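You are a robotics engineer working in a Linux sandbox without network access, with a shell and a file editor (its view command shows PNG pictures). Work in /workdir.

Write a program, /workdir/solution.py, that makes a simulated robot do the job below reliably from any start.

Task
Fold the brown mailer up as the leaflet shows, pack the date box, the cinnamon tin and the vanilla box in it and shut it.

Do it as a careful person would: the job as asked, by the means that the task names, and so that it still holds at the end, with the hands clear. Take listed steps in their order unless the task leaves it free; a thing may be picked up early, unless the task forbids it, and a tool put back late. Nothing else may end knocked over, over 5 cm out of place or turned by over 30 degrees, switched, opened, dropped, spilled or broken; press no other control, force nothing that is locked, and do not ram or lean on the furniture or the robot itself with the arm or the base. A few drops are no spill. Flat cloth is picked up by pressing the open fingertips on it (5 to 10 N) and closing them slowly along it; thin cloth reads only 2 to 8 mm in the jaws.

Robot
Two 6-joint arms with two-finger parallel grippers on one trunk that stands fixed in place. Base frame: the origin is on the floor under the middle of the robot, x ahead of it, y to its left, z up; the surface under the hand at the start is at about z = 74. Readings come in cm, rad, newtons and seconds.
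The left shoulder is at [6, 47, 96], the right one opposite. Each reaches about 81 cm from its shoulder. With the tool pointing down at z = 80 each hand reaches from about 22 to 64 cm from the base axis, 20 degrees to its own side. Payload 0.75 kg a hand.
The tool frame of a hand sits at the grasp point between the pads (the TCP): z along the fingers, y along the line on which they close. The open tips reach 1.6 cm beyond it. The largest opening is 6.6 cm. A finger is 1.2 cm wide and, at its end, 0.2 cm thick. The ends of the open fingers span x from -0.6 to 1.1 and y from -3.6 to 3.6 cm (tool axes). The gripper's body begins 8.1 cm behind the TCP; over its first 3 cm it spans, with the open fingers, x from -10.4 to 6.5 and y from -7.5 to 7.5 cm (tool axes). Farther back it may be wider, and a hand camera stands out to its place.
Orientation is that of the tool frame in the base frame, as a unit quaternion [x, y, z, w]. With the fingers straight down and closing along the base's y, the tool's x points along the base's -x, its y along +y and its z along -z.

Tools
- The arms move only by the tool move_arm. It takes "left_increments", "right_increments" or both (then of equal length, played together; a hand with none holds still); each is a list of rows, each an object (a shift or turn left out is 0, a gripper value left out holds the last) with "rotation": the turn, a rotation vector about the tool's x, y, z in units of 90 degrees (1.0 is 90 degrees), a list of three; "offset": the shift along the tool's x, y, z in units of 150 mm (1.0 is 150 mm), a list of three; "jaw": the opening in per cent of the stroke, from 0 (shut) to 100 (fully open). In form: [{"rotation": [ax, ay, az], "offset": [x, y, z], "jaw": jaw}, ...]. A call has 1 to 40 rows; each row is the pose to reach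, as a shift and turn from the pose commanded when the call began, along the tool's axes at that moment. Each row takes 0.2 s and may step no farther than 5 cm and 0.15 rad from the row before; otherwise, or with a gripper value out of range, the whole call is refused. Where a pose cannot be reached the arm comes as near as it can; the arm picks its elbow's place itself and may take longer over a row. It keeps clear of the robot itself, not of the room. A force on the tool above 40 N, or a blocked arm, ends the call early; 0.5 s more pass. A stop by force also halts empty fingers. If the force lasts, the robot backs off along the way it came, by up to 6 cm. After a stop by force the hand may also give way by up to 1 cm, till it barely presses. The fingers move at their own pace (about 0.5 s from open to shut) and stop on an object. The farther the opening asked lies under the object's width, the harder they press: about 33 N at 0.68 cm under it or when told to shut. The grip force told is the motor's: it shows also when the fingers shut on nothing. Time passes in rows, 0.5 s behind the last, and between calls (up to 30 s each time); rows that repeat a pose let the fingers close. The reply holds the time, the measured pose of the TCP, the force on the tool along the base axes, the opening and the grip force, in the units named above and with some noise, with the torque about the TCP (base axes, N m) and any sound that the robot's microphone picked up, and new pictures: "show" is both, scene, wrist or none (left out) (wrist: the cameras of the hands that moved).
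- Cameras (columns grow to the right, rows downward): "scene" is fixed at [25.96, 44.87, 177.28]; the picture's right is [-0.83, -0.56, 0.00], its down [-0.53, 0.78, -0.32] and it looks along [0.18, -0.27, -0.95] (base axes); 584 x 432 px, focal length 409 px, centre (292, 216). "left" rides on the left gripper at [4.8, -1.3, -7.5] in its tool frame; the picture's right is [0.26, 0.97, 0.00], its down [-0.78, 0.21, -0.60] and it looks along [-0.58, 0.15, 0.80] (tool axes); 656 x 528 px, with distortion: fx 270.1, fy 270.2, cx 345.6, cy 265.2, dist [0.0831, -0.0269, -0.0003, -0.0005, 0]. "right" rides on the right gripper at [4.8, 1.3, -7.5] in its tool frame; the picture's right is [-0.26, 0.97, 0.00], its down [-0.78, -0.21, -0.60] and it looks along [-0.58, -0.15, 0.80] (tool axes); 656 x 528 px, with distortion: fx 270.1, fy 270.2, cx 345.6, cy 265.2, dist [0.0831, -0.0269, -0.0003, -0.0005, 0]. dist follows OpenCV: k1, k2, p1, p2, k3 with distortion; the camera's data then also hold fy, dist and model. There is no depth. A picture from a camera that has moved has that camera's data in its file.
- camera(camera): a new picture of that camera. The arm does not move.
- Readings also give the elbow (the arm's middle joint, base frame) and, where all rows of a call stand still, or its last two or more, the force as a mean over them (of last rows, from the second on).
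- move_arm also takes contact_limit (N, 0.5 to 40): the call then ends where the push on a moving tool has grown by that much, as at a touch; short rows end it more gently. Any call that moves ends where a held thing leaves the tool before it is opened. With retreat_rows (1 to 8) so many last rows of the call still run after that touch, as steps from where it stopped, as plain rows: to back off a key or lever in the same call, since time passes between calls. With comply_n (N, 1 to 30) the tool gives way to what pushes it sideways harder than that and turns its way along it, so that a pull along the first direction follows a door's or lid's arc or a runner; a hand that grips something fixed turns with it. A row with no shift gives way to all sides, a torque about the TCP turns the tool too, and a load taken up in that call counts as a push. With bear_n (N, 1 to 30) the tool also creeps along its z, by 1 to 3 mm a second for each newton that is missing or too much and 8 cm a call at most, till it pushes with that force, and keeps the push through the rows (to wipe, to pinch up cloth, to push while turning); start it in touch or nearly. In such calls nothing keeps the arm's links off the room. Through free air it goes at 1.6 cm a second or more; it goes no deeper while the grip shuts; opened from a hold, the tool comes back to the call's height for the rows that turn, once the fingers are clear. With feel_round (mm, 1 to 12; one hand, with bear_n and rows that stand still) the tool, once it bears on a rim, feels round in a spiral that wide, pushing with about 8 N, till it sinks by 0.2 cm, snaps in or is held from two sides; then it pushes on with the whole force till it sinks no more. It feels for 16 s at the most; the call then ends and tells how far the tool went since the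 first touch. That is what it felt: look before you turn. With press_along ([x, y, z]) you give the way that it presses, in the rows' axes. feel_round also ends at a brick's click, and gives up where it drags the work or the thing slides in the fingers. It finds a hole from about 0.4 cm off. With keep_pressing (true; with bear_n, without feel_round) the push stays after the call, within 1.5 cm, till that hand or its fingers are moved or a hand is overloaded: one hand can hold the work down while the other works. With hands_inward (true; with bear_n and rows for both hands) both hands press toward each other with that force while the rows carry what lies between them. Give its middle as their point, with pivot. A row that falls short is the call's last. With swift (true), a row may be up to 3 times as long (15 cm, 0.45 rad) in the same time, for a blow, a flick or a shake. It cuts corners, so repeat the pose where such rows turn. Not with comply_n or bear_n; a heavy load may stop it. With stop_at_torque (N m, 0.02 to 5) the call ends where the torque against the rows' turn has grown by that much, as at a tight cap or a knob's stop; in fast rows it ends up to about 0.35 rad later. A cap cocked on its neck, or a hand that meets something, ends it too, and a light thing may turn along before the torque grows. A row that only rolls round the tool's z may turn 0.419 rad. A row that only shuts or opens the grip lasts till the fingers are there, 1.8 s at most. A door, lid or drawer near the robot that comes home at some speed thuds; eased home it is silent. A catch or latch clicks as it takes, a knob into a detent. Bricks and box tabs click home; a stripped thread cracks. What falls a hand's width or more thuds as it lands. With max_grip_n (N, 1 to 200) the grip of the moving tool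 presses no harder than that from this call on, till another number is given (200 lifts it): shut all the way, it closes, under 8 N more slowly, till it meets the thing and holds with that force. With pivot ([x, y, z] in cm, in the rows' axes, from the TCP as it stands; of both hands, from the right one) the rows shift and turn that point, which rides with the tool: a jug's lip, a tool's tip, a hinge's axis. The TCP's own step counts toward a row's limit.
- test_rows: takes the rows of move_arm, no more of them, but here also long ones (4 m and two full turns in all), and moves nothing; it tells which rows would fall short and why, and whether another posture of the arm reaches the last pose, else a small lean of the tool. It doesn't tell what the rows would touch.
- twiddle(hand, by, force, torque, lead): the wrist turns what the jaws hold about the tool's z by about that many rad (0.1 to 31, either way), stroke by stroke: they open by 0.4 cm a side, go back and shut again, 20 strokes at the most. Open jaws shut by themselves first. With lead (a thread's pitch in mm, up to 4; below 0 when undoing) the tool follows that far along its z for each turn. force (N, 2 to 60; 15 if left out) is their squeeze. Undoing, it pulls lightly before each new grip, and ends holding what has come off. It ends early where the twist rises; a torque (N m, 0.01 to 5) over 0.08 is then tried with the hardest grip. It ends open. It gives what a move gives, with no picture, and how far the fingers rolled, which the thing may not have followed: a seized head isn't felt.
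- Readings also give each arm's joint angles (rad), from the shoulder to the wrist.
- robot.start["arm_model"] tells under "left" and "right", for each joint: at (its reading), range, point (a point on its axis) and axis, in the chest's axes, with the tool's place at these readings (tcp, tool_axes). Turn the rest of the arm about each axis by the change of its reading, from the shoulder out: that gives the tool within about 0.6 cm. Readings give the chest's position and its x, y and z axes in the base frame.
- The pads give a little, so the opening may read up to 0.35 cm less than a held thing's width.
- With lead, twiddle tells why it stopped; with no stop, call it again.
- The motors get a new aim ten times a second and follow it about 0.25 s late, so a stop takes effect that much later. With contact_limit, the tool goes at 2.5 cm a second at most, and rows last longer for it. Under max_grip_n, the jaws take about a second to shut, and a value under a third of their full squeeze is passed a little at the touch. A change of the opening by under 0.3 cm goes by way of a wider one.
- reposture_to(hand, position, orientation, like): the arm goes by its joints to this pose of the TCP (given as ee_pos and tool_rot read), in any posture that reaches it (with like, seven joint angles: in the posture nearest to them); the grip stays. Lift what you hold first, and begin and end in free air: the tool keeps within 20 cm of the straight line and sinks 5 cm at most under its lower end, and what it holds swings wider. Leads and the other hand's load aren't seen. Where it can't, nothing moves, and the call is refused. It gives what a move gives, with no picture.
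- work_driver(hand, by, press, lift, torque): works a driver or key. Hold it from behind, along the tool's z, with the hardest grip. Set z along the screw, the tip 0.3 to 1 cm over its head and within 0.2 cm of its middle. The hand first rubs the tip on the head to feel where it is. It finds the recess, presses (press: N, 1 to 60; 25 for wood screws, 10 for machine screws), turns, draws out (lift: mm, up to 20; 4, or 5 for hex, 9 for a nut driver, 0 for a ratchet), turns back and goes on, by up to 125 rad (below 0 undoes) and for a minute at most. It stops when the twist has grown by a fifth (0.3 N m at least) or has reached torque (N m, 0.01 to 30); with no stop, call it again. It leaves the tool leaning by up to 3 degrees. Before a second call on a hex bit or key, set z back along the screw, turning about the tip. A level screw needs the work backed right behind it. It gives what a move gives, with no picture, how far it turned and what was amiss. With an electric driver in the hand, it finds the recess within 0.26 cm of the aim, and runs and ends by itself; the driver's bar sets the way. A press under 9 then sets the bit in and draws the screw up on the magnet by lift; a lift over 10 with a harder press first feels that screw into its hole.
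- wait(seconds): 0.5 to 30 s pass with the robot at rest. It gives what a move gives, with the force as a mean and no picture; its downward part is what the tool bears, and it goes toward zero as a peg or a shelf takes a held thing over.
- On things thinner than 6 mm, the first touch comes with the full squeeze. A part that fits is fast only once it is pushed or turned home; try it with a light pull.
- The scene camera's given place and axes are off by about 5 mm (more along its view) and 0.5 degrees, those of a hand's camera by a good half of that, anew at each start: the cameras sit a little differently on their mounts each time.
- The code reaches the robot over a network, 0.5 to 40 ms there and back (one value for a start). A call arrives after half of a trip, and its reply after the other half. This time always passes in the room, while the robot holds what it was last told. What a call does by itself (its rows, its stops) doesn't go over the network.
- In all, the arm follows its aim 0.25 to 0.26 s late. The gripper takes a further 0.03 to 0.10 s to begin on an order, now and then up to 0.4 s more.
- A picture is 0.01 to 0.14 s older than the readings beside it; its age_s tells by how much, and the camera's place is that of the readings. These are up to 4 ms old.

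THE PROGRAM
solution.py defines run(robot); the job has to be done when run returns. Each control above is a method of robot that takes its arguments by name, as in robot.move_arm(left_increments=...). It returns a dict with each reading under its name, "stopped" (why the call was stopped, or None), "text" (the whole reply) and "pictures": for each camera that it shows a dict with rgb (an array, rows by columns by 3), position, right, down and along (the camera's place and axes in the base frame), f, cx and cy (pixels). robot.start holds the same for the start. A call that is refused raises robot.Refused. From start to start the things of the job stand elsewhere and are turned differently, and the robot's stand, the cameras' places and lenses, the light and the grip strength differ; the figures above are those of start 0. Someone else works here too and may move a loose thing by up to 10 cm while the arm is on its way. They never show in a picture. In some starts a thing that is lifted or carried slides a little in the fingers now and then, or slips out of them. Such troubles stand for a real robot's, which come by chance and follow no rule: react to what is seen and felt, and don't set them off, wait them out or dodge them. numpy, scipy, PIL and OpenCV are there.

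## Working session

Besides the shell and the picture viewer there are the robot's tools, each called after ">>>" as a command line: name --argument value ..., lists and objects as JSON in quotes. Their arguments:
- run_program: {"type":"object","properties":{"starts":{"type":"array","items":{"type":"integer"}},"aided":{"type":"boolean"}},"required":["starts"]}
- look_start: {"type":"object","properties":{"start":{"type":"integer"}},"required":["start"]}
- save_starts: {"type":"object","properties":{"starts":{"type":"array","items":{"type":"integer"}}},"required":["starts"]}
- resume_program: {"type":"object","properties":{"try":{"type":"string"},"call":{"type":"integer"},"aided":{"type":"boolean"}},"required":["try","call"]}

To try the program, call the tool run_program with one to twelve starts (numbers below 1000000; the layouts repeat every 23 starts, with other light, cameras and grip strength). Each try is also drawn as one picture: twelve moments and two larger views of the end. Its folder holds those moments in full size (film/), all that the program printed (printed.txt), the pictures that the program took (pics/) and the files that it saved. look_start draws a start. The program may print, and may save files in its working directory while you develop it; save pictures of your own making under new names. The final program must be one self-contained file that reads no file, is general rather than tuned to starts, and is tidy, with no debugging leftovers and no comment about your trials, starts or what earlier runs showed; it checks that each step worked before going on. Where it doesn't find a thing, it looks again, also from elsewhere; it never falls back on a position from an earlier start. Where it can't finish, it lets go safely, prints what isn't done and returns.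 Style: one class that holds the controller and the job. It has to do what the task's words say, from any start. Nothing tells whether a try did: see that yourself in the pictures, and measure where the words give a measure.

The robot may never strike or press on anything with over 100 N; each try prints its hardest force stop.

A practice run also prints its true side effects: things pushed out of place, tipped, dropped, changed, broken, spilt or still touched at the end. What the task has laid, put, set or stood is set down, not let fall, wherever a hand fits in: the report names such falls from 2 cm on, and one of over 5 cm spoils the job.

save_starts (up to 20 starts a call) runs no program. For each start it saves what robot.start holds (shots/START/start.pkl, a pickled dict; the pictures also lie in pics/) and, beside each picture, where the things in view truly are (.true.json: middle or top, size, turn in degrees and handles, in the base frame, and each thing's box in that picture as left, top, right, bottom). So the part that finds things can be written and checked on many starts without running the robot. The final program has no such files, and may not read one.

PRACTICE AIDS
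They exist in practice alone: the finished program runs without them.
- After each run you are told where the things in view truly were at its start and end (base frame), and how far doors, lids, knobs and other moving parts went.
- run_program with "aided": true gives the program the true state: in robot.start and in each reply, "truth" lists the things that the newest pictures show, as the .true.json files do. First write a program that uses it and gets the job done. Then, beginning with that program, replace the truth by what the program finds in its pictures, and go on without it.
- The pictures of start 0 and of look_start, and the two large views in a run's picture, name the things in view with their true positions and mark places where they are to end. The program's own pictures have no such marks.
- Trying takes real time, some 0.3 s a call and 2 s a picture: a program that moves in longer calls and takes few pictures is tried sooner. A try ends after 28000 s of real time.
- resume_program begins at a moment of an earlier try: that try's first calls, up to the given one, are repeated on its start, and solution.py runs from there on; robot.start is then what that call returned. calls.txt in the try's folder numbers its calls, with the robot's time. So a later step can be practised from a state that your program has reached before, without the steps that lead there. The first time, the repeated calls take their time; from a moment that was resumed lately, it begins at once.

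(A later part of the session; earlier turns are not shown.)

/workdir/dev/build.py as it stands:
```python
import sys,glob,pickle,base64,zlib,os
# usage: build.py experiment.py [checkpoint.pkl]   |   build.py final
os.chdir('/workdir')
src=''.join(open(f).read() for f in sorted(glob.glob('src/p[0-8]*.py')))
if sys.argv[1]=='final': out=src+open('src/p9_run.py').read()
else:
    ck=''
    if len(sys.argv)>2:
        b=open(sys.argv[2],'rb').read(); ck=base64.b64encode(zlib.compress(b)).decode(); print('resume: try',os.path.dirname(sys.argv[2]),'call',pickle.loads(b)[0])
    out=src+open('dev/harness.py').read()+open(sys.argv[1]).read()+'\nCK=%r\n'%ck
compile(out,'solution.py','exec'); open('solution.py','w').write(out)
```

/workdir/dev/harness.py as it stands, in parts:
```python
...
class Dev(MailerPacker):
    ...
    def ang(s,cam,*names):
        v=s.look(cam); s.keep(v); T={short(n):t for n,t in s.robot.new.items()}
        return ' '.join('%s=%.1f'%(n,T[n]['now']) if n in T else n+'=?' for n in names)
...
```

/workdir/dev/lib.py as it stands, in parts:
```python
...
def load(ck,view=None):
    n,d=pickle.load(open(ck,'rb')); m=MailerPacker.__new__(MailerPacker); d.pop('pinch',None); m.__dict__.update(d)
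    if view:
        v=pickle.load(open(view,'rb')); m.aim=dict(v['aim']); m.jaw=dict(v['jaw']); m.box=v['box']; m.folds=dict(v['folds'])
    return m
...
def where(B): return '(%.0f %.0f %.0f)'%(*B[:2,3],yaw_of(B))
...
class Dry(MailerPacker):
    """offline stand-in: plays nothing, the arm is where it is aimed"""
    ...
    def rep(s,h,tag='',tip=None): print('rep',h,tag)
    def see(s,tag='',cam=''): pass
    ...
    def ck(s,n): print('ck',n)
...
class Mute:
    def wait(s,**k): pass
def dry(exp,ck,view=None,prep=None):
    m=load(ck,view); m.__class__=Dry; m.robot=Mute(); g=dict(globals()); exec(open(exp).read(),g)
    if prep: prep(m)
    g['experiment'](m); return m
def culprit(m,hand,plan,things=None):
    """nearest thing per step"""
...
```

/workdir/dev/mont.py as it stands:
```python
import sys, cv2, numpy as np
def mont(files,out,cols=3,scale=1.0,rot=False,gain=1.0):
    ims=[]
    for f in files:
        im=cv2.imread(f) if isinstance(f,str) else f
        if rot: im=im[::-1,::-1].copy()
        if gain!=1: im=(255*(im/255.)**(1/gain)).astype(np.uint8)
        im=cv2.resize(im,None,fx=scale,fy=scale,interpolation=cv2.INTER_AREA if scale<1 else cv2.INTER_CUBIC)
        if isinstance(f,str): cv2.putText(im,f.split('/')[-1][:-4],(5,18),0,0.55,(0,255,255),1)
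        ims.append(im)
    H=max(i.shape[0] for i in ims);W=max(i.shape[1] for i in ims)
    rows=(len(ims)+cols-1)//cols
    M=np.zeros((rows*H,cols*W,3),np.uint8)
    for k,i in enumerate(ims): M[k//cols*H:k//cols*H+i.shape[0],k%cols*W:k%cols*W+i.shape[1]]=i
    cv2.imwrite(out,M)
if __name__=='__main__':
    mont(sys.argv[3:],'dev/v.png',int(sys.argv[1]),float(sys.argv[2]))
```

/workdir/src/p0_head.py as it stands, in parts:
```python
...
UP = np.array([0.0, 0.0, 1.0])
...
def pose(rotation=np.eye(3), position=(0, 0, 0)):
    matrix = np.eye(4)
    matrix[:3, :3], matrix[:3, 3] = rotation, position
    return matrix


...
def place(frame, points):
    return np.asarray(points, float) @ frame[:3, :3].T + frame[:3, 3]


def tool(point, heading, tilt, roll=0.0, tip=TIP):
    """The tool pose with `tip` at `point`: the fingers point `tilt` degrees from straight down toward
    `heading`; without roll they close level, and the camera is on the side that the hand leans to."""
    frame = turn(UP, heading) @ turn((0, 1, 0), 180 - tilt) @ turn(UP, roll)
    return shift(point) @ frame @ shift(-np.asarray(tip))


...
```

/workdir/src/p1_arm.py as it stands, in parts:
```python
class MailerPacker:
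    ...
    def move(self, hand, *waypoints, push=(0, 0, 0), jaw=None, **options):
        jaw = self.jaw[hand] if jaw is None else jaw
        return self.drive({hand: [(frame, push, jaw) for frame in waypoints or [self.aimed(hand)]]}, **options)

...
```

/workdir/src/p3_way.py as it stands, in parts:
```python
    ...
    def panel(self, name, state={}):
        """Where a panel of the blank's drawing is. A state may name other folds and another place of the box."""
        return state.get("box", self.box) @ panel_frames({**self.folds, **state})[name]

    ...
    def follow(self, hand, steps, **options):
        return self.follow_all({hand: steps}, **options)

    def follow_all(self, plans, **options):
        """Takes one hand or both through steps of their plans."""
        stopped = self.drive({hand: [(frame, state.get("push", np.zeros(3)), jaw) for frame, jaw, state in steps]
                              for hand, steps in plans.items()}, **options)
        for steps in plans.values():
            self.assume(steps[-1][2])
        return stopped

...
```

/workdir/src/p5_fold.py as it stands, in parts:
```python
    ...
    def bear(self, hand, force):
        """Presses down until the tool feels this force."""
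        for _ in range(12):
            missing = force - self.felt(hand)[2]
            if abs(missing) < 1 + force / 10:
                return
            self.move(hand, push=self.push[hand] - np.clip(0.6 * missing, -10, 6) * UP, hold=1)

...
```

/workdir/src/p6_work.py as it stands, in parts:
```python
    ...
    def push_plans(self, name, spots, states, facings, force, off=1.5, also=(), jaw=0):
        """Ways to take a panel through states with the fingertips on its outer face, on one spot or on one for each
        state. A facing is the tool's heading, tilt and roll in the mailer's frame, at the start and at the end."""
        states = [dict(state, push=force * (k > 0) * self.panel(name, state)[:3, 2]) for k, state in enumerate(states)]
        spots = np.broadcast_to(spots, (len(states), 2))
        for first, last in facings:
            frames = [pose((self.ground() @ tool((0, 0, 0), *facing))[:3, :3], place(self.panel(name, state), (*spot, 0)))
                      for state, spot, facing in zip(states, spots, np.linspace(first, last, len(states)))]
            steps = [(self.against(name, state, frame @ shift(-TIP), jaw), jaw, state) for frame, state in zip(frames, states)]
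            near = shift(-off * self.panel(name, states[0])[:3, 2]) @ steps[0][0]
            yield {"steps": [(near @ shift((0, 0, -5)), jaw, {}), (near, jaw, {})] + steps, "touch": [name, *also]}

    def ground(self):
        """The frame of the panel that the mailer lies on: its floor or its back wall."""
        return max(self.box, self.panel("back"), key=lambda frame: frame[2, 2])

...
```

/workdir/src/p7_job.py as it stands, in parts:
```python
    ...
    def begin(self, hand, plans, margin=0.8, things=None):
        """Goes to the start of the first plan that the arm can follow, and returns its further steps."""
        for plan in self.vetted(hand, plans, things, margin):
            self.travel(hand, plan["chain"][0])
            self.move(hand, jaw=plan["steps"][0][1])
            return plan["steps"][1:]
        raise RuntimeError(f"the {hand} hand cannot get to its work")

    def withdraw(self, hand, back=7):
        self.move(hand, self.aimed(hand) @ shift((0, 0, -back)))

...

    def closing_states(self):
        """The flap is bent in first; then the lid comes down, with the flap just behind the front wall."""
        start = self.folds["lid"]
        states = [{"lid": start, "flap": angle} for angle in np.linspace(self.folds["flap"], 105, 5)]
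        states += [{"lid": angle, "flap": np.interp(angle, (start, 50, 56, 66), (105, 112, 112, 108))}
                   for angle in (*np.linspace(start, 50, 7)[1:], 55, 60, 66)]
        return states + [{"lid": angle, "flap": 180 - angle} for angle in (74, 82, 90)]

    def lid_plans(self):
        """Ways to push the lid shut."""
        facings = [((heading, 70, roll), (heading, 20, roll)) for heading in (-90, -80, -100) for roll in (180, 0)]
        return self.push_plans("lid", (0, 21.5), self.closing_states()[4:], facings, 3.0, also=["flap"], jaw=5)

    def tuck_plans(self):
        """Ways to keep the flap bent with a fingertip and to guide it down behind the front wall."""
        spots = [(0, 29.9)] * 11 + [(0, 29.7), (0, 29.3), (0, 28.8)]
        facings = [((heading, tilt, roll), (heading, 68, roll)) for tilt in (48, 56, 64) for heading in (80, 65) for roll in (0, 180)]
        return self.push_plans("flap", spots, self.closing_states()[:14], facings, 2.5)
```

```bash
cd /workdir; python3 - <<'E'
import re
p='src/p7_job.py'; s=open(p).read()
old=s[s.index("    def tuck_plans(self):"):]
new='''    def tuck_plans(self):
        """Ways to bend the flap down with a level finger laid over its edge, to keep it bent with the fingertip and to
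        guide it down behind the front wall."""
        spots = [(0, 29.9)] * 11 + [(0, 29.7), (0, 29.3), (0, 28.8)]
        tilts = np.array([88, 88, 86, 80] + [72] * 10)
        for heading, roll, less in itertools.product((85, 70), (0, 180), (0, 8)):
            facings = np.c_[np.full(14, heading), tilts - less, np.full(14, roll)]
            yield from self.push_plans("flap", spots, self.closing_states()[:14], [facings], 2.5)
'''
s=s.replace(old,new); open(p,'w').write(s)
p='src/p6_work.py'; s=open(p).read()
s=s.replace('''        state. A facing is the tool's heading, tilt and roll in the mailer's frame, at the start and at the end."""''','''        state. Facings are the tool's heading, tilt and roll in the mailer's frame, evenly spread over the states."""''')
s=s.replace('''        for first, last in facings:
            frames = [pose((self.ground() @ tool((0, 0, 0), *facing))[:3, :3], place(self.panel(name, state), (*spot, 0)))
                      for state, spot, facing in zip(states, spots, np.linspace(first, last, len(states)))]''','''        for course in facings:
            course = [np.interp(np.linspace(0, 1, len(states)), np.linspace(0, 1, len(part)), part) for part in zip(*course)]
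            frames = [pose((self.ground() @ tool((0, 0, 0), *facing))[:3, :3], place(self.panel(name, state), (*spot, 0)))
                      for state, spot, *facing in zip(states, spots, *course)]''')
open(p,'w').write(s)
E
cat > dev/e30.py <<'E'
def experiment(m):
    A=lambda:m.ang('scene','lid','flap','back','front','Lwing','Rwing')
    m.folds['lid']=2
    L=m.lid_plans(); R=m.tuck_plans()
    S=m.begin('left',L,0.3); m.follow('left',S[:1],step=1.0,hold=1)
    T=m.begin('right',R,0.1); m.follow('right',T[:2],step=1.0,hold=1); m.rep('right','0 '+A())
    for k in range(2,6): m.follow('right',T[k:k+1],step=0.8,hold=1); m.rep('right','%d '%m.folds['flap']+A())
    m.follow('left',S[1:2],step=0.8,hold=1); m.ck('bent')
    for k,n in ((0,2),(2,2),(4,2),(6,1),(7,1),(8,1)):
        m.follow_all({'left':S[2+k:2+k+n],'right':T[6+k:6+k+n]},step=0.7,hold=1); m.rep('right','%d '%m.folds['lid']+A()); m.see()
    m.see('','right'); m.withdraw('right'); m.see('out'); m.ck('tucked')
    for k in range(11,14): m.follow('left',S[k:k+1],step=0.6,hold=1); m.rep('left','%d '%S[k][2]['lid']+A())
    m.bear('left',12); m.rep('left','pressed '+A()); m.ck('shut'); m.robot.wait(seconds=20); m.see()
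    m.move('left'); m.withdraw('left'); m.see('let go'); m.see('','right'); m.robot.wait(seconds=20); m.see('','right'); m.ck('end')
E
cd dev; python3 -c "
from lib import *
Dry.bear=lambda *a:0
m=load('../runs/053_start1/ck_flap.pkl'); m.folds['lid']=2
print(m.folds['flap'],where(m.box))
for p in m.tuck_plans(): print(culprit(m,'right',p))
dry('e30.py','../runs/053_start1/ck_flap.pkl')" | cut -c1-260; cd ..; python3 dev/build.py dev/e30.py runs/053_start1/ck_flap.pkl
```

```text
47.5 (33 12 -5)
lee 0.45 things 4.6 | things 2.6 | things 2.7 | things 2.8 | things 3.6 | things 3.7 | things 3.1 | lid 3.3 | lid 3.1 | lid 3.2 | lid 3.1 | lid 3.1 | front 3.1 | front 2.3 | front 1.8 | front 1.1
lee 0.19 things 4.7 | things 2.8 | things 2.7 | things 2.9 | things 3.6 | things 3.5 | things 3.0 | lid 3.1 | lid 3.3 | lid 3.1 | lid 3.2 | lid 3.2 | front 3.3 | front 2.5 | front 1.9 | front 1.2
lee 0.41 things 4.6 | things 2.6 | things 2.6 | things 2.8 | things 3.6 | things 3.7 | things 3.1 | lid 3.3 | lid 3.0 | lid 3.2 | lid 3.0 | lid 3.1 | front 3.1 | front 2.3 | front 1.8 | front 1.1
lee 0.23 things 4.7 | things 2.6 | things 2.7 | things 2.9 | things 3.6 | things 3.5 | things 3.0 | lid 3.0 | lid 3.3 | lid 3.0 | lid 3.2 | lid 3.2 | front 3.2 | front 2.5 | front 1.9 | front 1.2
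lee 0.44 things 1.3 | things 0.2 | things 0.5 | things 0.6 | things 1.1 | things 1.2 | things 1.1 | things 1.7 | things 2.6 | lid 3.0 | lid 2.9 | lid 3.0 | front 3.0 | front 2.3 | front 1.7 | front 1.1
lee 0.45 things 1.9 | things 0.5 | things 0.7 | things 0.7 | things 1.1 | things 1.1 | things 1.1 | things 1.6 | things 2.1 | things 2.4 | lid 3.1 | lid 3.0 | lid 2.8 | front 2.4 | front 1.8 | front 1.2
lee -0.16 things 1.0 | things 0.1 | things 0.4 | things 0.6 | things 1.1 | things 1.2 | things 1.1 | things 1.7 | things 2.6 | lid 3.0 | lid 2.8 | lid 3.0 | lid 3.0 | front 2.3 | front 1.7 | front 1.1
lee -0.17 things 1.9 | things 0.3 | things 0.7 | things 0.7 | things 1.1 | things 1.1 | things 1.1 | things 1.6 | things 2.1 | things 2.8 | lid 3.0 | lid 2.9 | lid 2.9 | front 2.4 | front 1.8 | front 1.2
rep right 0 
rep right 61 
rep right 76 
rep right 90 
rep right 105 
ck bent
rep right 18 
rep right 34 
rep right 50 
rep right 55 
rep right 60 
rep right 66 
ck tucked
rep left 74 
rep left 82 
rep left 90 
rep left pressed 
ck shut
ck end
resume: try runs/053_start1 call 442
```

>>> resume_program --try "runs/053_start1" --call 442 --aided true

```text
start 1: the program ran to its end; ended at 774 s after 59 calls; force stops 0; side effects: none; picture: runs/054_start1/film.png
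truly, at the start (base frame, cm): brown mailer middle [34.6, 19.7, 74.1], turned -80.0 degrees; date box middle [52.7, -15.7, 76.4], turned 149.0 degrees; brown mailer inside top [35.0, 19.8, 74.3], turned -80.0 degrees; cinnamon tin middle [48.8, -23.3, 76.4], turned 153.0 degrees; vanilla box middle [45.2, -30.1, 76.4], turned 156.0 degrees; brown mailer right inner wall middle [38.5, -1.8, 74.1], turned to 0.0 degrees (shut 90.0, open 0.0); brown mailer right wall top middle [37.8, 2.0, 74.1], turned to 0.0 degrees (shut 90.0, open 0.0); brown mailer right outer wall middle [37.1, 6.0, 74.1], turned to -0.0 degrees (shut 90.0, open 0.0); brown mailer front wall middle [25.0, 18.0, 74.1], turned to 0.0 degrees (shut 90.0, open 0.0); brown mailer right front ear middle [27.4, 5.4, 74.1], turned to -0.0 degrees (shut 90.0, open 0.0); goods board middle [49.0, -22.8, 74.8], turned 152.0 degrees; brown mailer back wall middle [44.2, 21.5, 74.1], turned to -0.0 degrees (shut 90.0, open 0.0); brown mailer right back ear middle [46.4, 8.9, 74.1], turned to 0.0 degrees (shut 90.0, open 0.0); brown mailer left front ear middle [22.8, 30.5, 74.1], turned to -0.0 degrees (shut 90.0, open 0.0); brown mailer left outer wall middle [32.1, 33.5, 74.1], turned to 0.0 degrees (shut 90.0, open 0.0); brown mailer left back ear middle [41.8, 34.0, 74.1], turned to 0.0 degrees (shut 90.0, open 0.0)
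truly, at the end (base frame, cm): brown mailer middle [33.7, 12.9, 74.1], turned -7.0 degrees; date box middle [33.8, 12.6, 75.1], turned 92.0 degrees; cinnamon tin middle [33.5, 12.5, 76.8], turned 81.0 degrees; vanilla box middle [33.8, 12.2, 78.4], turned 172.0 degrees; brown mailer lid middle [33.8, 14.0, 84.8], turned to 54.6 degrees (shut 90.0, open 0.0); brown mailer tuck flap middle [32.8, 5.8, 88.0], turned to 37.8 degrees (shut 90.0, open 0.0); brown mailer right lid wing middle [42.3, 11.3, 82.6], turned to 99.9 degrees (shut 90.0, open 0.0); brown mailer front wall middle [32.9, 6.6, 77.8], turned to 87.0 degrees (shut 90.0, open 0.0); brown mailer left lid wing middle [24.5, 13.6, 82.6], turned to 89.0 degrees (shut 90.0, open 0.0); brown mailer left wall top middle [23.8, 14.2, 81.5], turned to 78.9 degrees (shut 90.0, open 0.0); brown mailer right wall top middle [43.6, 11.6, 81.5], turned to 80.6 degrees (shut 90.0, open 0.0); brown mailer back wall middle [34.5, 18.9, 77.8], turned to 91.1 degrees (shut 90.0, open 0.0); brown mailer left inner wall middle [24.1, 14.1, 78.0], turned to 100.4 degrees (shut 90.0, open 0.0); brown mailer right inner wall middle [43.2, 11.6, 78.0], turned to 98.7 degrees (shut 90.0, open 0.0); brown mailer left outer wall middle [23.4, 14.2, 77.8], turned to 89.7 degrees (shut 90.0, open 0.0); brown mailer right outer wall middle [44.0, 11.6, 77.8], turned to 89.7 degrees (shut 90.0, open 0.0)
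truly, parts that move: brown mailer right inner wall turns from 90 (shut) to 0 (open) degrees: 0 at the start, 0 to 98.9 on the way, 98.7 at the end; brown mailer right wall top turns from 90 (shut) to 0 (open) degrees: 0 at the start, 0 to 80.6 on the way, 80.6 at the end; brown mailer right outer wall turns from 90 (shut) to 0 (open) degrees: -0 at the start, -0 to 89.7 on the way, 89.7 at the end; brown mailer front wall turns from 90 (shut) to 0 (open) degrees: 0 at the start, 0 to 87.2 on the way, 87 at the end; brown mailer right front ear turns from 90 (shut) to 0 (open) degrees: -0 at the start, -0 to 89.5 on the way, 89.5 at the end; brown mailer back wall turns from 90 (shut) to 0 (open) degrees: -0 at the start, -0 to 91.1 on the way, 91.1 at the end; brown mailer right back ear turns from 90 (shut) to 0 (open) degrees: 0 at the start, 0 to 89.6 on the way, 89.6 at the end; brown mailer left front ear turns from 90 (shut) to 0 (open) degrees: -0 at the start, -0 to 89.6 on the way, 89.6 at the end
4.44 10.56] err [-0.34  0.25  0.31] F [-0.07  0.69  2.2 ] w 0.0
   [476]  back=91 front=87 Lfrontear=90 Linner=100 Lwing=89 Ltop=79 lid=76 Rfrontear=90 Rinner=99 Rwing=100 Rtop=81 flap=48 | box off [0. 1. 0.] [ 0. -0. -2.]
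   [478] 60 lid=78.9 flap=47.8 back=91.1 front=87.0 Lwing=89.0 Rwing=100.0 r tip [-0.41 -4.71  9.99] err [-0.41  0.25  0.28] F [-0.3  -0.04  3.5 ] w 0.0
   [479]  back=91 front=87 Lfrontear=90 Linner=100 Lwing=89 Ltop=79 lid=79 Rfrontear=90 Rinner=99 Rwing=100 Rtop=81 flap=48 | box off [-0.  1.  0.] [ 0. -0. -1.]
   [481] 66 lid=81.3 flap=47.8 back=91.1 front=86.9 Lwing=89.1 Rwing=100.0 r tip [-0.41 -5.    9.38] err [-0.41  0.28  0.32] F [0.04 0.6  2.4 ] w 0.0
   [482]  back=91 front=87 Lfrontear=90 Linner=100 Lwing=89 Louter=90 Ltop=79 lid=81 Rinner=99 Rwing=100 Rtop=81 flap=48 | box off [-0.  1.  0.] [ 0. -0. -1.]
   [483]  back=91 front=87 Lfrontear=90 Linner=100 Lwing=89 Louter=90 Ltop=79 lid=81 Rinner=99 Rwing=100 Rtop=81 flap=48 | box off [-0.  1.  0.] [ 0. -0. -1.]
   [485] out back=91 front=87 Lfrontear=90 Linner=100 Lwing=89 Louter=90 Ltop=79 lid=69 Rinner=99 Rwing=100 Rtop=81 flap=48 | box off [-0.  1.  0.] [-0. -0. -1.]
== ck tucked call 485 t=726
   [487] 74 lid=75.3 flap=47.5 back=91.1 front=86.9 Lwing=89.0 Rwing=99.9 l tip [-0.07 -1.33  9.87] err [-0.07  0.07 -0.14] F [-1.48  2.87  1.9 ] w 4.98
   [489] 82 lid=82.5 flap=47.4 back=91.1 front=86.9 Lwing=89.1 Rwing=99.9 l tip [-0.06 -1.55  8.83] err [-0.06  0.12 -0.12] F [-2.4   1.98  2.4 ] w 5.01
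   [491] 90 lid=86.0 flap=34.7 back=91.1 front=87.0 Lwing=89.1 Rwing=99.9 l tip [ 0.03 -1.72  8.27] err [0.03 0.08 0.4 ] F [-4.25  4.4   9.1 ] w 4.98
   [493] pressed lid=86.1 flap=33.6 back=91.1 front=86.9 Lwing=89.1 Rwing=99.9 l tip [ 0.14 -1.74  8.27] err [0.14 0.06 0.39] F [-4.65  5.47 10.5 ] w 4.98
== ck shut call 493 t=731
   [495]  back=91 front=87 Lfrontear=90 Linner=100 Lwing=89 Ltop=79 lid=86 Rfrontear=90 Rinner=99 Rwing=100 Rtop=81 flap=31 | box off [0.2 0.9 0. ] [ 0. -0. -2.]
   [498] let go back=91 front=87 Lfrontear=90 Linner=100 Lwing=89 Louter=90 Ltop=79 lid=55 Rinner=99 Rwing=100 Rtop=81 flap=38 | box off [0.2 0.8 0. ] [-0. -0. -2.]
   [499]  back=91 front=87 Lfrontear=90 Linner=100 Lwing=89 Louter=90 Ltop=79 lid=55 Rinner=99 Rwing=100 Rtop=81 flap=38 | box off [0.2 0.8 0. ] [-0. -0. -2.]
   [501]  back=91 front=87 Linner=100 Lwing=89 Louter=90 Ltop=79 lid=55 Rinner=99 Rwing=100 Router=90 Rtop=81 flap=38 | box off [0.2 0.8 0. ] [-0. -0. -2.]
== ck end call 501 t=753
```

```bash
cd /workdir; head -22 runs/054_start1/printed.txt | cut -c1-220; grep -n "flap" runs/050_start1/printed.txt | cut -c1-200 | head -30
```

```text
   [455] 0 lid=1.3 flap=47.5 back=89.5 front=? Lwing=88.8 Rwing=100.1 r tip [-0.02  4.76 25.12] err [-0.02 -0.05  0.12] F [1.66 3.67 0.21] w 0.0
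   [457] 61 lid=3.8 flap=66.9 back=89.5 front=? Lwing=88.8 Rwing=100.1 r tip [-0.12  2.88 22.84] err [-0.12 -0.03 -0.64] F [ 0.21  3.13 -0.39] w 0.0
   [459] 76 lid=7.6 flap=75.3 back=89.5 front=? Lwing=88.8 Rwing=100.1 r tip [-0.03  1.75 21.26] err [-0.03 -0.05 -0.5 ] F [0.31 3.14 0.11] w 0.0
   [461] 90 lid=10.0 flap=80.6 back=89.5 front=87.0 Lwing=88.8 Rwing=100.1 r tip [-0.11  1.28 19.8 ] err [-0.11 -0.09 -0.08] F [1.04 2.8  2.71] w 0.0
   [463] 105 lid=12.6 flap=80.5 back=89.5 front=87.0 Lwing=88.8 Rwing=100.1 r tip [ 0.07  1.53 19.72] err [0.07 0.12 1.06] F [ 0.07 -1.91  3.3 ] w 0.0
== ck bent call 464 t=715
   [466] 18 lid=31.2 flap=78.6 back=89.6 front=87.0 Lwing=88.8 Rwing=100.1 r tip [ 0.2  -1.15 17.86] err [0.2  0.18 1.21] F [ 0.72 -0.35  5.6 ] w 0.0
   [467]  back=90 front=87 Linner=100 Lwing=89 Louter=90 Ltop=79 lid=32 Rbackear=90 Rinner=99 Rwing=100 Rtop=80 flap=78 | box off [0. 0. 0.] [-0. -0.  0.]
   [469] 34 lid=56.9 flap=47.9 back=91.0 front=87.0 Lwing=88.8 Rwing=100.1 r tip [-0.06 -3.1  14.29] err [-0.06  0.23  0.29] F [ 0.38 -0.88  3.9 ] w 0.0
   [470]  back=91 front=87 Lfrontear=90 Linner=100 Lwing=89 Louter=90 Ltop=79 lid=57 Rinner=99 Rwing=100 Rtop=81 flap=48 | box off [-0.   0.8 -0. ] [-0. -0. -1.]
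   [472] 50 lid=72.9 flap=47.9 back=91.1 front=87.0 Lwing=88.9 Rwing=100.0 r tip [-0.26 -4.24 11.2 ] err [-0.26  0.19  0.21] F [0.27 0.22 3.3 ] w 0.0
   [473]  back=91 front=87 Lfrontear=90 Linner=100 Lwing=89 Ltop=79 lid=73 Rfrontear=90 Rinner=99 Rwing=100 Rtop=81 flap=48 | box off [-0.  1.  0.] [ 0. -0. -1.]
   [475] 55 lid=76.1 flap=47.8 back=91.1 front=87.0 Lwing=89.0 Rwing=100.0 r tip [-0.34 -4.44 10.56] err [-0.34  0.25  0.31] F [-0.07  0.69  2.2 ] w 0.0
   [476]  back=91 front=87 Lfrontear=90 Linner=100 Lwing=89 Ltop=79 lid=76 Rfrontear=90 Rinner=99 Rwing=100 Rtop=81 flap=48 | box off [0. 1. 0.] [ 0. -0. -2.]
   [478] 60 lid=78.9 flap=47.8 back=91.1 front=87.0 Lwing=89.0 Rwing=100.0 r tip [-0.41 -4.71  9.99] err [-0.41  0.25  0.28] F [-0.3  -0.04  3.5 ] w 0.0
   [479]  back=91 front=87 Lfrontear=90 Linner=100 Lwing=89 Ltop=79 lid=79 Rfrontear=90 Rinner=99 Rwing=100 Rtop=81 flap=48 | box off [-0.  1.  0.] [ 0. -0. -1.]
   [481] 66 lid=81.3 flap=47.8 back=91.1 front=86.9 Lwing=89.1 Rwing=100.0 r tip [-0.41 -5.    9.38] err [-0.41  0.28  0.32] F [0.04 0.6  2.4 ] w 0.0
   [482]  back=91 front=87 Lfrontear=90 Linner=100 Lwing=89 Louter=90 Ltop=79 lid=81 Rinner=99 Rwing=100 Rtop=81 flap=48 | box off [-0.  1.  0.] [ 0. -0. -1.]
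   [483]  back=91 front=87 Lfrontear=90 Linner=100 Lwing=89 Louter=90 Ltop=79 lid=81 Rinner=99 Rwing=100 Rtop=81 flap=48 | box off [-0.  1.  0.] [ 0. -0. -1.]
   [485] out back=91 front=87 Lfrontear=90 Linner=100 Lwing=89 Louter=90 Ltop=79 lid=69 Rinner=99 Rwing=100 Rtop=81 flap=48 | box off [-0.  1.  0.] [-0. -0. -1.]
== ck tucked call 485 t=726
   [487] 74 lid=75.3 flap=47.5 back=91.1 front=86.9 Lwing=89.0 Rwing=99.9 l tip [-0.07 -1.33  9.87] err [-0.07  0.07 -0.14] F [-1.48  2.87  1.9 ] w 4.98
2:   [411] flap pinched r tip [-6.18  6.8  23.72] err [ 0.02 -0.02  0.24] F [-3.97 -0.79  1.1 ] w 0.18
3:   [413] flap=46.0 lid=4.9 back=89.1 r tip [-6.03  1.94 22.34] err [ 0.17 -0.27  0.45] F [-3.91 -2.05  4.29] w 0.22
4:   [415] flap=106.1 lid=9.0 back=89.1 r tip [-6.1   0.33 17.59] err [ 0.1  -0.22  0.16] F [-2.62 -0.32  2.2 ] w 0.22
5:   [420]  back=89 front=84 Lfrontear=90 Linner=100 Lwing=13 Louter=90 Ltop=79 Rbackear=90 Rinner=99 Router=90 Rtop=80 flap=61 | box off [ 0. -0.  0.] [-0. -0.  0.]
6:== ck flap call 420 t=634
14:   [448] free Rwing=100 flap=61 | box off [-0.2 -0.2 -0. ] [0. 0. 1.]
18:   [461] want 22 70 lid=11.8 flap=89.7 back=91.1 front=84.0 Lwing=? Rwing=99.5 r tip [-0.14 -2.38 18.38] err [-0.14  0.16 -0.66] F [3.72 3.08 0.61] w 0.0
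19:   [463] want 38 88 lid=-0.6 flap=63.0 back=91.1 front=84.0 Lwing=? Rwing=99.5 r tip [-0.72 -4.1  14.26] err [-0.72  0.72 -0.42] F [0.77 0.54 1.1 ] w 0.0
20:   [465] want 47 110 lid=-0.6 flap=63.0 back=91.1 front=84.0 Lwing=? Rwing=99.5 r tip [-1.03 -3.44 11.37] err [-1.03  0.94 -0.35] F [-1.5  -0.44  1.4 ] w 0.0
21:   [467] want 56 112 lid=-0.6 flap=63.0 back=91.1 front=84.0 Lwing=? Rwing=99.5 r tip [-0.9  -3.68  9.97] err [-0.9   1.15 -0.01] F [-1.33  1.22  0.6 ] w 0.0
22:   [469] want 64 109 lid=-0.6 flap=63.0 back=91.1 front=84.0 Lwing=? Rwing=99.5 r tip [-0.78 -4.19  8.57] err [-0.78  1.11  0.12] F [-2.79 -0.65  1.49] w 0.0
23:   [470]  back=91 front=84 Linner=100 Lwing=90 Ltop=79 Rinner=98 Rwing=100 Router=90 Rtop=81 flap=63 | box off [0. 0. 0.] [-0. -0.  0.]
25:   [473] released back=91 front=84 Linner=100 Lwing=90 Ltop=79 Rinner=98 Rwing=100 Router=90 Rtop=81 flap=63 | box off [0. 0. 0.] [-0. -0.  0.]
26:   [474]  back=91 front=84 Lfrontear=90 Linner=100 Lwing=90 Louter=90 Ltop=79 Rinner=98 Rwing=100 Router=90 Rtop=81 flap=63 | box off [ 0.  0. -0.] [ 0. -0. -0.]
31:    S=m.begin('right',m.push_plans('lid',(0,23.5),[{'lid':a,'flap':np.interp(a,(60,90),(107,90))} for a in np.linspace(m.folds['lid'],90,6)],[((60,30,r),(60,30,r)) for r in (0,180)],5,also=['flap']
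```

```bash
cd /workdir; python3 - <<'E'
p='src/p7_job.py'; s=open(p).read()
old=s[s.index("    def closing_states(self):"):]
new='''    def closing_states(self):
        """The lid is leaned forward and the flap bent in; then the lid comes down, with the flap just behind the front
        wall."""
        states = [{"lid": 22, "flap": angle} for angle in np.linspace(self.folds["flap"], 108, 5)]
        states += [{"lid": angle, "flap": np.interp(angle, (22, 50, 56, 66), (108, 112, 112, 108))}
                   for angle in (*np.linspace(22, 50, 7)[1:], 55, 60, 66)]
        return states + [{"lid": angle, "flap": 180 - angle} for angle in (74, 82, 90)]

    def lid_plans(self):
        """Ways to push the lid shut."""
        facings = [((heading, 70, roll), (heading, 20, roll)) for heading in (-90, -80, -100) for roll in (180, 0)]
        states = [{"lid": self.folds["lid"]}] + [{"lid": state["lid"]} for state in self.closing_states()[4:]]
        return self.push_plans("lid", (0, 22.5), states, facings, 2.0, also=["flap"], jaw=5)

    def tuck_plans(self):
        """Ways to bend the flap down with a level finger laid over its edge, to keep it bent with the fingertip and to
        guide it down behind the front wall."""
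        spots = [(0, 30.0)] * 2 + [(0, 30.4)] * 6 + [(0, 30.2)] * 3 + [(0, 29.9), (0, 29.4), (0, 28.8)]
        tilts = np.array([88, 88, 88, 88, 84, 80, 76] + [72] * 7)
        for heading, roll, less in itertools.product((85, 70), (0, 180), (0, 8)):
            facings = np.c_[np.full(14, heading), tilts - less, np.full(14, roll)]
            yield from self.push_plans("flap", spots, self.closing_states()[:14], [facings], 1.5)
'''
s=s.replace(old,new); open(p,'w').write(s)
E
cat > dev/e30.py <<'E'
def experiment(m):
    A=lambda:m.ang('scene','lid','flap','back','front','Lwing','Rwing')
    m.folds['lid']=0
    S=m.begin('left',m.lid_plans(),0.3); m.follow('left',S[:3],step=1.0,hold=1); S=S[1:]; m.rep('left','22 '+A()); m.see()
    T=m.begin('right',m.tuck_plans(),0.1); m.follow('right',T[:2],step=1.0,hold=1); m.rep('right','0 '+A())
    for k in range(2,6): m.follow('right',T[k:k+1],step=0.8,hold=1); m.rep('right','%d '%m.folds['flap']+A())
    m.ck('bent')
    for k,n in ((0,2),(2,2),(4,2),(6,1),(7,1),(8,1)):
        m.follow_all({'left':S[2+k:2+k+n],'right':T[6+k:6+k+n]},step=0.7,hold=1); m.rep('right','%d '%m.folds['lid']+A()); m.see()
    m.see('','right'); m.withdraw('right'); m.see('out'); m.ck('tucked')
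    for k in range(11,14): m.follow('left',S[k:k+1],step=0.6,hold=1); m.rep('left','%d '%S[k][2]['lid']+A())
    m.bear('left',12); m.rep('left','pressed '+A()); m.ck('shut'); m.robot.wait(seconds=20); m.see()
    m.move('left'); m.withdraw('left'); m.see('let go'); m.see('','right'); m.robot.wait(seconds=20); m.see('','right'); m.ck('end')
E
cd dev; python3 -c "
from lib import *
Dry.bear=lambda *a:0
dry('e30.py','../runs/053_start1/ck_flap.pkl')" | tr '\n' ';' | cut -c1-460; cd ..; python3 dev/build.py dev/e30.py runs/053_start1/ck_flap.pkl
```

```text
rep left 22 ;rep right 0 ;rep right 62 ;rep right 77 ;rep right 92 ;rep right 108 ;ck bent;rep right 31 ;rep right 40 ;rep right 50 ;rep right 55 ;rep right 60 ;rep right 66 ;ck tucked;rep left 74 ;rep left 82 ;rep left 90 ;rep left pressed ;ck shut;ck end;
resume: try runs/053_start1 call 442
```

>>> resume_program --try "runs/053_start1" --call 442 --aided true

```text
start 1: the program ran to its end; ended at 783 s after 71 calls; force stops 0; side effects: none; picture: runs/055_start1/film.png
truly, at the start (base frame, cm): brown mailer middle [34.6, 19.7, 74.1], turned -80.0 degrees; date box middle [52.7, -15.7, 76.4], turned 149.0 degrees; brown mailer inside top [35.0, 19.8, 74.3], turned -80.0 degrees; cinnamon tin middle [48.8, -23.3, 76.4], turned 153.0 degrees; vanilla box middle [45.2, -30.1, 76.4], turned 156.0 degrees; brown mailer right inner wall middle [38.5, -1.8, 74.1], turned to 0.0 degrees (shut 90.0, open 0.0); brown mailer right wall top middle [37.8, 2.0, 74.1], turned to 0.0 degrees (shut 90.0, open 0.0); brown mailer right outer wall middle [37.1, 6.0, 74.1], turned to -0.0 degrees (shut 90.0, open 0.0); brown mailer front wall middle [25.0, 18.0, 74.1], turned to 0.0 degrees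 (shut 90.0, open 0.0); brown mailer right front ear middle [27.4, 5.4, 74.1], turned to -0.0 degrees (shut 90.0, open 0.0); goods board middle [49.0, -22.8, 74.8], turned 152.0 degrees; brown mailer back wall middle [44.2, 21.5, 74.1], turned to -0.0 degrees (shut 90.0, open 0.0); brown mailer right back ear middle [46.4, 8.9, 74.1], turned to 0.0 degrees (shut 90.0, open 0.0); brown mailer left front ear middle [22.8, 30.5, 74.1], turned to -0.0 degrees (shut 90.0, open 0.0); brown mailer left outer wall middle [32.1, 33.5, 74.1], turned to 0.0 degrees (shut 90.0, open 0.0); brown mailer left back ear middle [41.8, 34.0, 74.1], turned to 0.0 degrees (shut 90.0, open 0.0)
truly, at the end (base frame, cm): brown mailer middle [32.8, 1.7, 74.1], turned -9.0 degrees; date box middle [32.9, 1.5, 75.1], turned 90.0 degrees; brown mailer inside top [32.9, 2.1, 74.3], turned -9.0 degrees; cinnamon tin middle [32.6, 1.5, 76.8], turned 79.0 degrees; vanilla box middle [32.8, 1.4, 78.4], turned 170.0 degrees; brown mailer lid middle [33.8, 7.4, 87.4], turned to 1.5 degrees (shut 90.0, open 0.0); brown mailer front wall middle [31.8, -4.6, 77.8], turned to 86.8 degrees (shut 90.0, open 0.0); brown mailer tuck flap middle [33.4, 4.9, 95.9], turned to 38.7 degrees (shut 90.0, open 0.0); brown mailer left lid wing middle [24.2, 6.2, 87.3], turned to 88.4 degrees (shut 90.0, open 0.0); brown mailer left wall top middle [22.9, 3.3, 81.5], turned to 78.9 degrees (shut 90.0, open 0.0); brown mailer right lid wing middle [41.9, 3.3, 87.3], turned to 99.6 degrees (shut 90.0, open 0.0); brown mailer left front ear middle [22.4, -0.2, 77.8], turned to 89.6 degrees (shut 90.0, open 0.0); brown mailer left inner wall middle [23.3, 3.3, 78.0], turned to 100.4 degrees (shut 90.0, open 0.0); brown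 mailer back wall middle [33.8, 7.7, 77.8], turned to 91.0 degrees (shut 90.0, open 0.0); brown mailer right wall top middle [42.7, 0.0, 81.5], turned to 80.6 degrees (shut 90.0, open 0.0); brown mailer left outer wall middle [22.6, 3.4, 77.8], turned to 89.7 degrees (shut 90.0, open 0.0)
truly, parts that move: brown mailer right inner wall turns from 90 (shut) to 0 (open) degrees: 0 at the start, 0 to 98.9 on the way, 98.9 at the end; brown mailer right wall top turns from 90 (shut) to 0 (open) degrees: 0 at the start, 0 to 80.6 on the way, 80.6 at the end; brown mailer right outer wall turns from 90 (shut) to 0 (open) degrees: -0 at the start, -0 to 89.7 on the way, 89.7 at the end; brown mailer front wall turns from 90 (shut) to 0 (open) degrees: 0 at the start, 0 to 87.1 on the way, 86.8 at the end; brown mailer right front ear turns from 90 (shut) to 0 (open) degrees: -0 at the start, -0 to -0 on the way, -0 at the end; brown mailer back wall turns from 90 (shut) to 0 (open) degrees: -0 at the start, -0 to 91.1 on the way, 91 at the end; brown mailer right back ear turns from 90 (shut) to 0 (open) degrees: 0 at the start, 0 to 89.6 on the way, 89.6 at the end; brown mailer left front ear turns from 90 (shut) to 0 (open) degrees: -0 at the start, -0 to 89.6 on the way, 89.6 at the end
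 -0. ] [ 0. -0.  0.]
   [476] 55 lid=3.9 flap=38.5 back=90.2 front=86.9 Lwing=88.6 Rwing=99.8 r tip [-0.21 -4.65  9.96] err [-0.21  0.09 -0.1 ] F [-0.66  0.64  1.2 ] w 0.0
   [477]  back=90 front=87 Linner=100 Lwing=89 Louter=90 Ltop=79 lid=4 Rinner=99 Rwing=100 Rtop=80 flap=38 | box off [ 0.1 -7.3 -0. ] [ 0. -0.  0.]
   [479] 60 lid=3.4 flap=38.5 back=90.3 front=86.9 Lwing=88.5 Rwing=99.8 r tip [-0.32 -4.85  9.61] err [-0.32  0.13 -0.01] F [0.02 0.8  1.7 ] w 0.0
   [480]  back=90 front=87 Linner=100 Lwing=88 Louter=90 Ltop=79 lid=3 Rinner=99 Rwing=100 Rtop=80 flap=38 | box off [ 0.1 -7.8 -0. ] [ 0. -0.  0.]
   [482] 66 lid=3.3 flap=38.5 back=90.4 front=86.9 Lwing=88.5 Rwing=99.7 r tip [-0.16 -5.17  9.12] err [-0.16  0.1   0.05] F [0.05 0.5  1.  ] w 0.0
   [483]  back=90 front=87 Linner=100 Lwing=88 Louter=90 Ltop=79 lid=3 Rinner=99 Rwing=100 Rtop=80 flap=38 | box off [ 0.1 -8.2  0. ] [-0. -0.  0.]
   [484]  back=90 front=87 Linner=100 Lwing=88 Louter=90 Ltop=79 lid=3 Rinner=99 Rwing=100 Rtop=80 flap=38 | box off [ 0.1 -8.2  0. ] [-0. -0.  0.]
   [486] out back=90 front=87 Lfrontear=90 Linner=100 Lwing=88 Louter=90 Ltop=79 lid=3 Rwing=100 Rtop=80 flap=38 | box off [ 0.1 -8.3  0. ] [-0. -0.  0.]
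== ck tucked call 486 t=725
   [488] 74 lid=2.6 flap=38.5 back=91.1 front=86.9 Lwing=88.5 Rwing=99.7 l tip [ 0.02 -2.2  10.06] err [ 0.02  0.16 -0.23] F [-1.7   2.05  0.8 ] w 5.0
   [490] 82 lid=3.8 flap=38.6 back=91.1 front=86.9 Lwing=88.4 Rwing=99.6 l tip [ 0.05 -2.48  8.97] err [ 0.05  0.19 -0.13] F [-2.17  2.81  0.6 ] w 5.0
   [492] 90 lid=6.2 flap=38.6 back=91.1 front=86.9 Lwing=88.4 Rwing=99.6 l tip [ 0.1  -2.62  7.79] err [ 0.1   0.18 -0.09] F [-1.8   3.14  0.5 ] w 5.0
   [505] pressed lid=1.7 flap=38.7 back=91.0 front=86.8 Lwing=88.4 Rwing=99.6 l tip [-3.8   1.28  0.59] err [-3.8   4.08 -7.3 ] F [ 1.3 -0.1  9.6] w 5.0
== ck shut call 505 t=739
   [507]  back=91 front=87 Lfrontear=90 Linner=100 Lwing=88 Louter=90 Ltop=79 lid=2 Rwing=100 Rtop=81 flap=39 | box off [ 0.1 -9.6 -0. ] [ 0. -0. -1.]
   [510] let go back=91 front=87 Lfrontear=90 Linner=100 Lwing=88 Louter=90 Ltop=79 Rwing=100 Rtop=81 flap=39 | box off [  0.4 -10.4  -0. ] [ 0. -0. -4.]
   [511]  back=91 front=87 Lfrontear=90 Linner=100 Lwing=88 Louter=90 Ltop=79 Rwing=100 Rtop=81 flap=39 | box off [  0.4 -10.4  -0. ] [ 0. -0. -4.]
   [513]  back=91 front=87 Lfrontear=90 Linner=100 Lwing=88 Louter=90 Ltop=79 Rwing=100 Rtop=81 flap=39 | box off [  0.4 -10.4  -0. ] [ 0. -0. -4.]
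== ck end call 513 t=762
```

```bash
cd /workdir; head -22 runs/055_start1/printed.txt | cut -c1-220 | sed 's/Lfrontear.*Ltop=79//; s/Rinner.*Rtop=8.//'
```

```text
   [450] 22 lid=4.5 flap=47.1 back=89.5 front=? Lwing=88.8 Rwing=100.1 l tip [-0.02  2.96 15.88] err [-0.02 -0.1  -0.05] F [-1.73  1.35 -0.7 ] w 4.98
   [451]  back=90 Linner=100 Lwing=89 Louter=90 Ltop=79 lid=4 Rbackear=90  flap=47 | box off [-0.1 -3.1  0. ] [ 0. -0. -0.]
   [457] 0 lid=2.0 flap=37.6 back=89.6 front=? Lwing=88.8 Rwing=100.1 r tip [-0.12 -1.8  22.05] err [-0.12 -0.04  0.01] F [0.67 1.37 1.7 ] w 0.0
   [459] 62 lid=2.0 flap=37.6 back=89.6 front=87.0 Lwing=88.8 Rwing=100.1 r tip [-0.1  -2.7  19.96] err [-0.1  -0.09 -0.29] F [0.78 0.27 0.6 ] w 0.0
   [461] 77 lid=2.0 flap=37.6 back=89.6 front=87.0 Lwing=88.8 Rwing=100.1 r tip [-0.14 -3.18 18.14] err [-0.14  0.02 -0.27] F [-0.57  0.75  0.2 ] w 0.0
   [463] 92 lid=2.0 flap=37.6 back=89.6 front=87.0 Lwing=88.8 Rwing=100.1 r tip [-0.02 -3.   16.74] err [-0.02 -0.03 -0.32] F [-0.68 -2.38  1.89] w 0.0
   [465] 108 lid=2.0 flap=37.6 back=89.6 front=87.0 Lwing=88.8 Rwing=100.1 r tip [-0.03 -2.39 15.66] err [-0.03 -0.04 -0.12] F [-1.53 -2.96  1.19] w 0.0
== ck bent call 465 t=714
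   [467] 31 lid=4.6 flap=38.0 back=89.6 front=86.9 Lwing=88.8 Rwing=100.0 r tip [-0.27 -3.41 13.48] err [-0.27 -0.02 -0.63] F [ 0.86  2.6  -1.79] w 0.0
   [468]  back=90 front=87  lid=5 Rwing=100 Rtop=80 flap=38 | box off [ 0.1 -4.4 -0. ] [ 0. -0. -0.]
   [470] 40 lid=4.7 flap=38.3 back=89.8 front=86.9 Lwing=88.7 Rwing=99.9 r tip [-0.33 -3.9  12.47] err [-0.33  0.14 -0.04] F [0.74 0.67 1.6 ] w 0.0
   [471]  back=90 front=87  lid=5 Rwing=100 Rtop=80 flap=38 | box off [ 0.1 -5.6 -0. ] [-0. -0. -0.]
   [473] 50 lid=4.0 flap=38.4 back=90.0 front=86.9 Lwing=88.6 Rwing=99.9 r tip [-0.33 -4.42 10.71] err [-0.33  0.1   0.01] F [0.15 0.51 2.2 ] w 0.0
   [474]  back=90 front=87  lid=4 Rwing=100 Rtop=80 flap=38 | box off [ 0.1 -6.7 -0. ] [ 0. -0.  0.]
   [476] 55 lid=3.9 flap=38.5 back=90.2 front=86.9 Lwing=88.6 Rwing=99.8 r tip [-0.21 -4.65  9.96] err [-0.21  0.09 -0.1 ] F [-0.66  0.64  1.2 ] w 0.0
   [477]  back=90 front=87 Linner=100 Lwing=89 Louter=90 Ltop=79 lid=4  flap=38 | box off [ 0.1 -7.3 -0. ] [ 0. -0.  0.]
   [479] 60 lid=3.4 flap=38.5 back=90.3 front=86.9 Lwing=88.5 Rwing=99.8 r tip [-0.32 -4.85  9.61] err [-0.32  0.13 -0.01] F [0.02 0.8  1.7 ] w 0.0
   [480]  back=90 front=87 Linner=100 Lwing=88 Louter=90 Ltop=79 lid=3  flap=38 | box off [ 0.1 -7.8 -0. ] [ 0. -0.  0.]
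   [482] 66 lid=3.3 flap=38.5 back=90.4 front=86.9 Lwing=88.5 Rwing=99.7 r tip [-0.16 -5.17  9.12] err [-0.16  0.1   0.05] F [0.05 0.5  1.  ] w 0.0
   [483]  back=90 front=87 Linner=100 Lwing=88 Louter=90 Ltop=79 lid=3  flap=38 | box off [ 0.1 -8.2  0. ] [-0. -0.  0.]
   [484]  back=90 front=87 Linner=100 Lwing=88 Louter=90 Ltop=79 lid=3  flap=38 | box off [ 0.1 -8.2  0. ] [-0. -0.  0.]
   [486] out back=90 front=87  lid=3 Rwing=100 Rtop=80 flap=38 | box off [ 0.1 -8.3  0. ] [-0. -0.  0.]
```

```bash
cd /workdir; python3 - <<'E'
p='src/p7_job.py'; s=open(p).read()
old=s[s.index("    def closing_states(self):"):]
new='''    def closing_states(self):
        """The flap is bent in first; then the lid comes down, with the flap just behind the front wall."""
        states = [{"lid": lid, "flap": flap} for lid, flap in np.linspace((self.folds["lid"], self.folds["flap"]), (7, 106), 5)]
        states += [{"lid": angle, "flap": np.interp(angle, (7, 50, 56, 66), (106, 112, 112, 108))}
                   for angle in (*np.linspace(7, 50, 7)[1:], 55, 60, 66)]
        return states + [{"lid": angle, "flap": 180 - angle} for angle in (74, 82, 90)]

    def lid_plans(self):
        """Ways to push the lid shut."""
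        facings = [((heading, 70, roll), (heading, 20, roll)) for heading in (-90, -80, -100) for roll in (180, 0)]
        return self.push_plans("lid", (0, 22.5), self.closing_states()[4:], facings, 2.0, 2.5, also=["flap"], jaw=5)

    def tuck_plans(self):
        """Ways to bend the flap down with a level finger laid over its edge, to keep it bent with the fingertip and to
        guide it down behind the front wall."""
        states = self.closing_states()[:14]
        slopes = np.radians([min(state["lid"] + state["flap"], 100) for state in states])
        spots = np.c_[np.zeros(14), 32.2 - 2.1 * np.sin(slopes) + 0.8 * np.cos(slopes) - np.r_[np.zeros(12), 0.5, 1.1]]
        tilts = np.array([88, 88, 88, 88, 88, 84, 80, 76] + [72] * 6)
        for heading, roll, less in itertools.product((85, 70), (0, 180), (0, 8)):
            facings = np.c_[np.full(14, heading), tilts - less, np.full(14, roll)]
            yield from self.push_plans("flap", spots, states, [facings], 2.0)
'''
s=s.replace(old,new); open(p,'w').write(s)
E
cat > dev/e30.py <<'E'
def experiment(m):
    A=lambda:m.ang('scene','lid','flap','back','front')
    m.folds['lid']=1
    L=list(m.lid_plans()); R=list(m.tuck_plans())
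    S=m.begin('left',L,0.3); m.follow('left',S[:1],step=1.0,hold=1)
    T=m.begin('right',R,0.1); m.follow('right',T[:2],step=1.0,hold=1); m.rep('right','0 '+A())
    for k in range(2,6): m.follow('right',T[k:k+1],step=0.8,hold=1); m.rep('right','%d '%m.folds['flap']+A())
    m.follow('left',S[1:2],step=0.8,hold=1); m.rep('left','on '+A()); m.see(); m.ck('bent')
    for k,n in ((0,2),(2,2),(4,2),(6,1),(7,1),(8,1)):
        m.follow_all({'left':S[2+k:2+k+n],'right':T[6+k:6+k+n]},step=0.7,hold=1); m.rep('right','%d '%m.folds['lid']+A()); m.see()
    if m.robot.truth['brown mailer tuck flap']['now']<95: return
    m.see('','right'); m.withdraw('right'); m.see('out'); m.ck('tucked')
    for k in range(11,14): m.follow('left',S[k:k+1],step=0.6,hold=1); m.rep('left','%d '%S[k][2]['lid']+A())
    m.move('left',push=-10*UP,hold=2); m.rep('left','pressed '+A()); m.ck('shut'); m.robot.wait(seconds=20); m.see()
    m.move('left'); m.withdraw('left'); m.see('let go'); m.see('','right'); m.robot.wait(seconds=20); m.see('','right'); m.ck('end')
E
cat > dev/pr.sh <<'E'
#!/bin/bash
# pr.sh [run] : printed.txt, shortened
r=${1:-$(ls -d /workdir/runs/* | tail -1)}
sed -E 's/ ?[LR](frontear|backear|inner|outer|top)=[-0-9.]+//g' $r/printed.txt | cut -c1-${W:-190}
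E
chmod +x dev/pr.sh; python3 dev/build.py dev/e30.py runs/053_start1/ck_flap.pkl
```

```text
resume: try runs/053_start1 call 442
```

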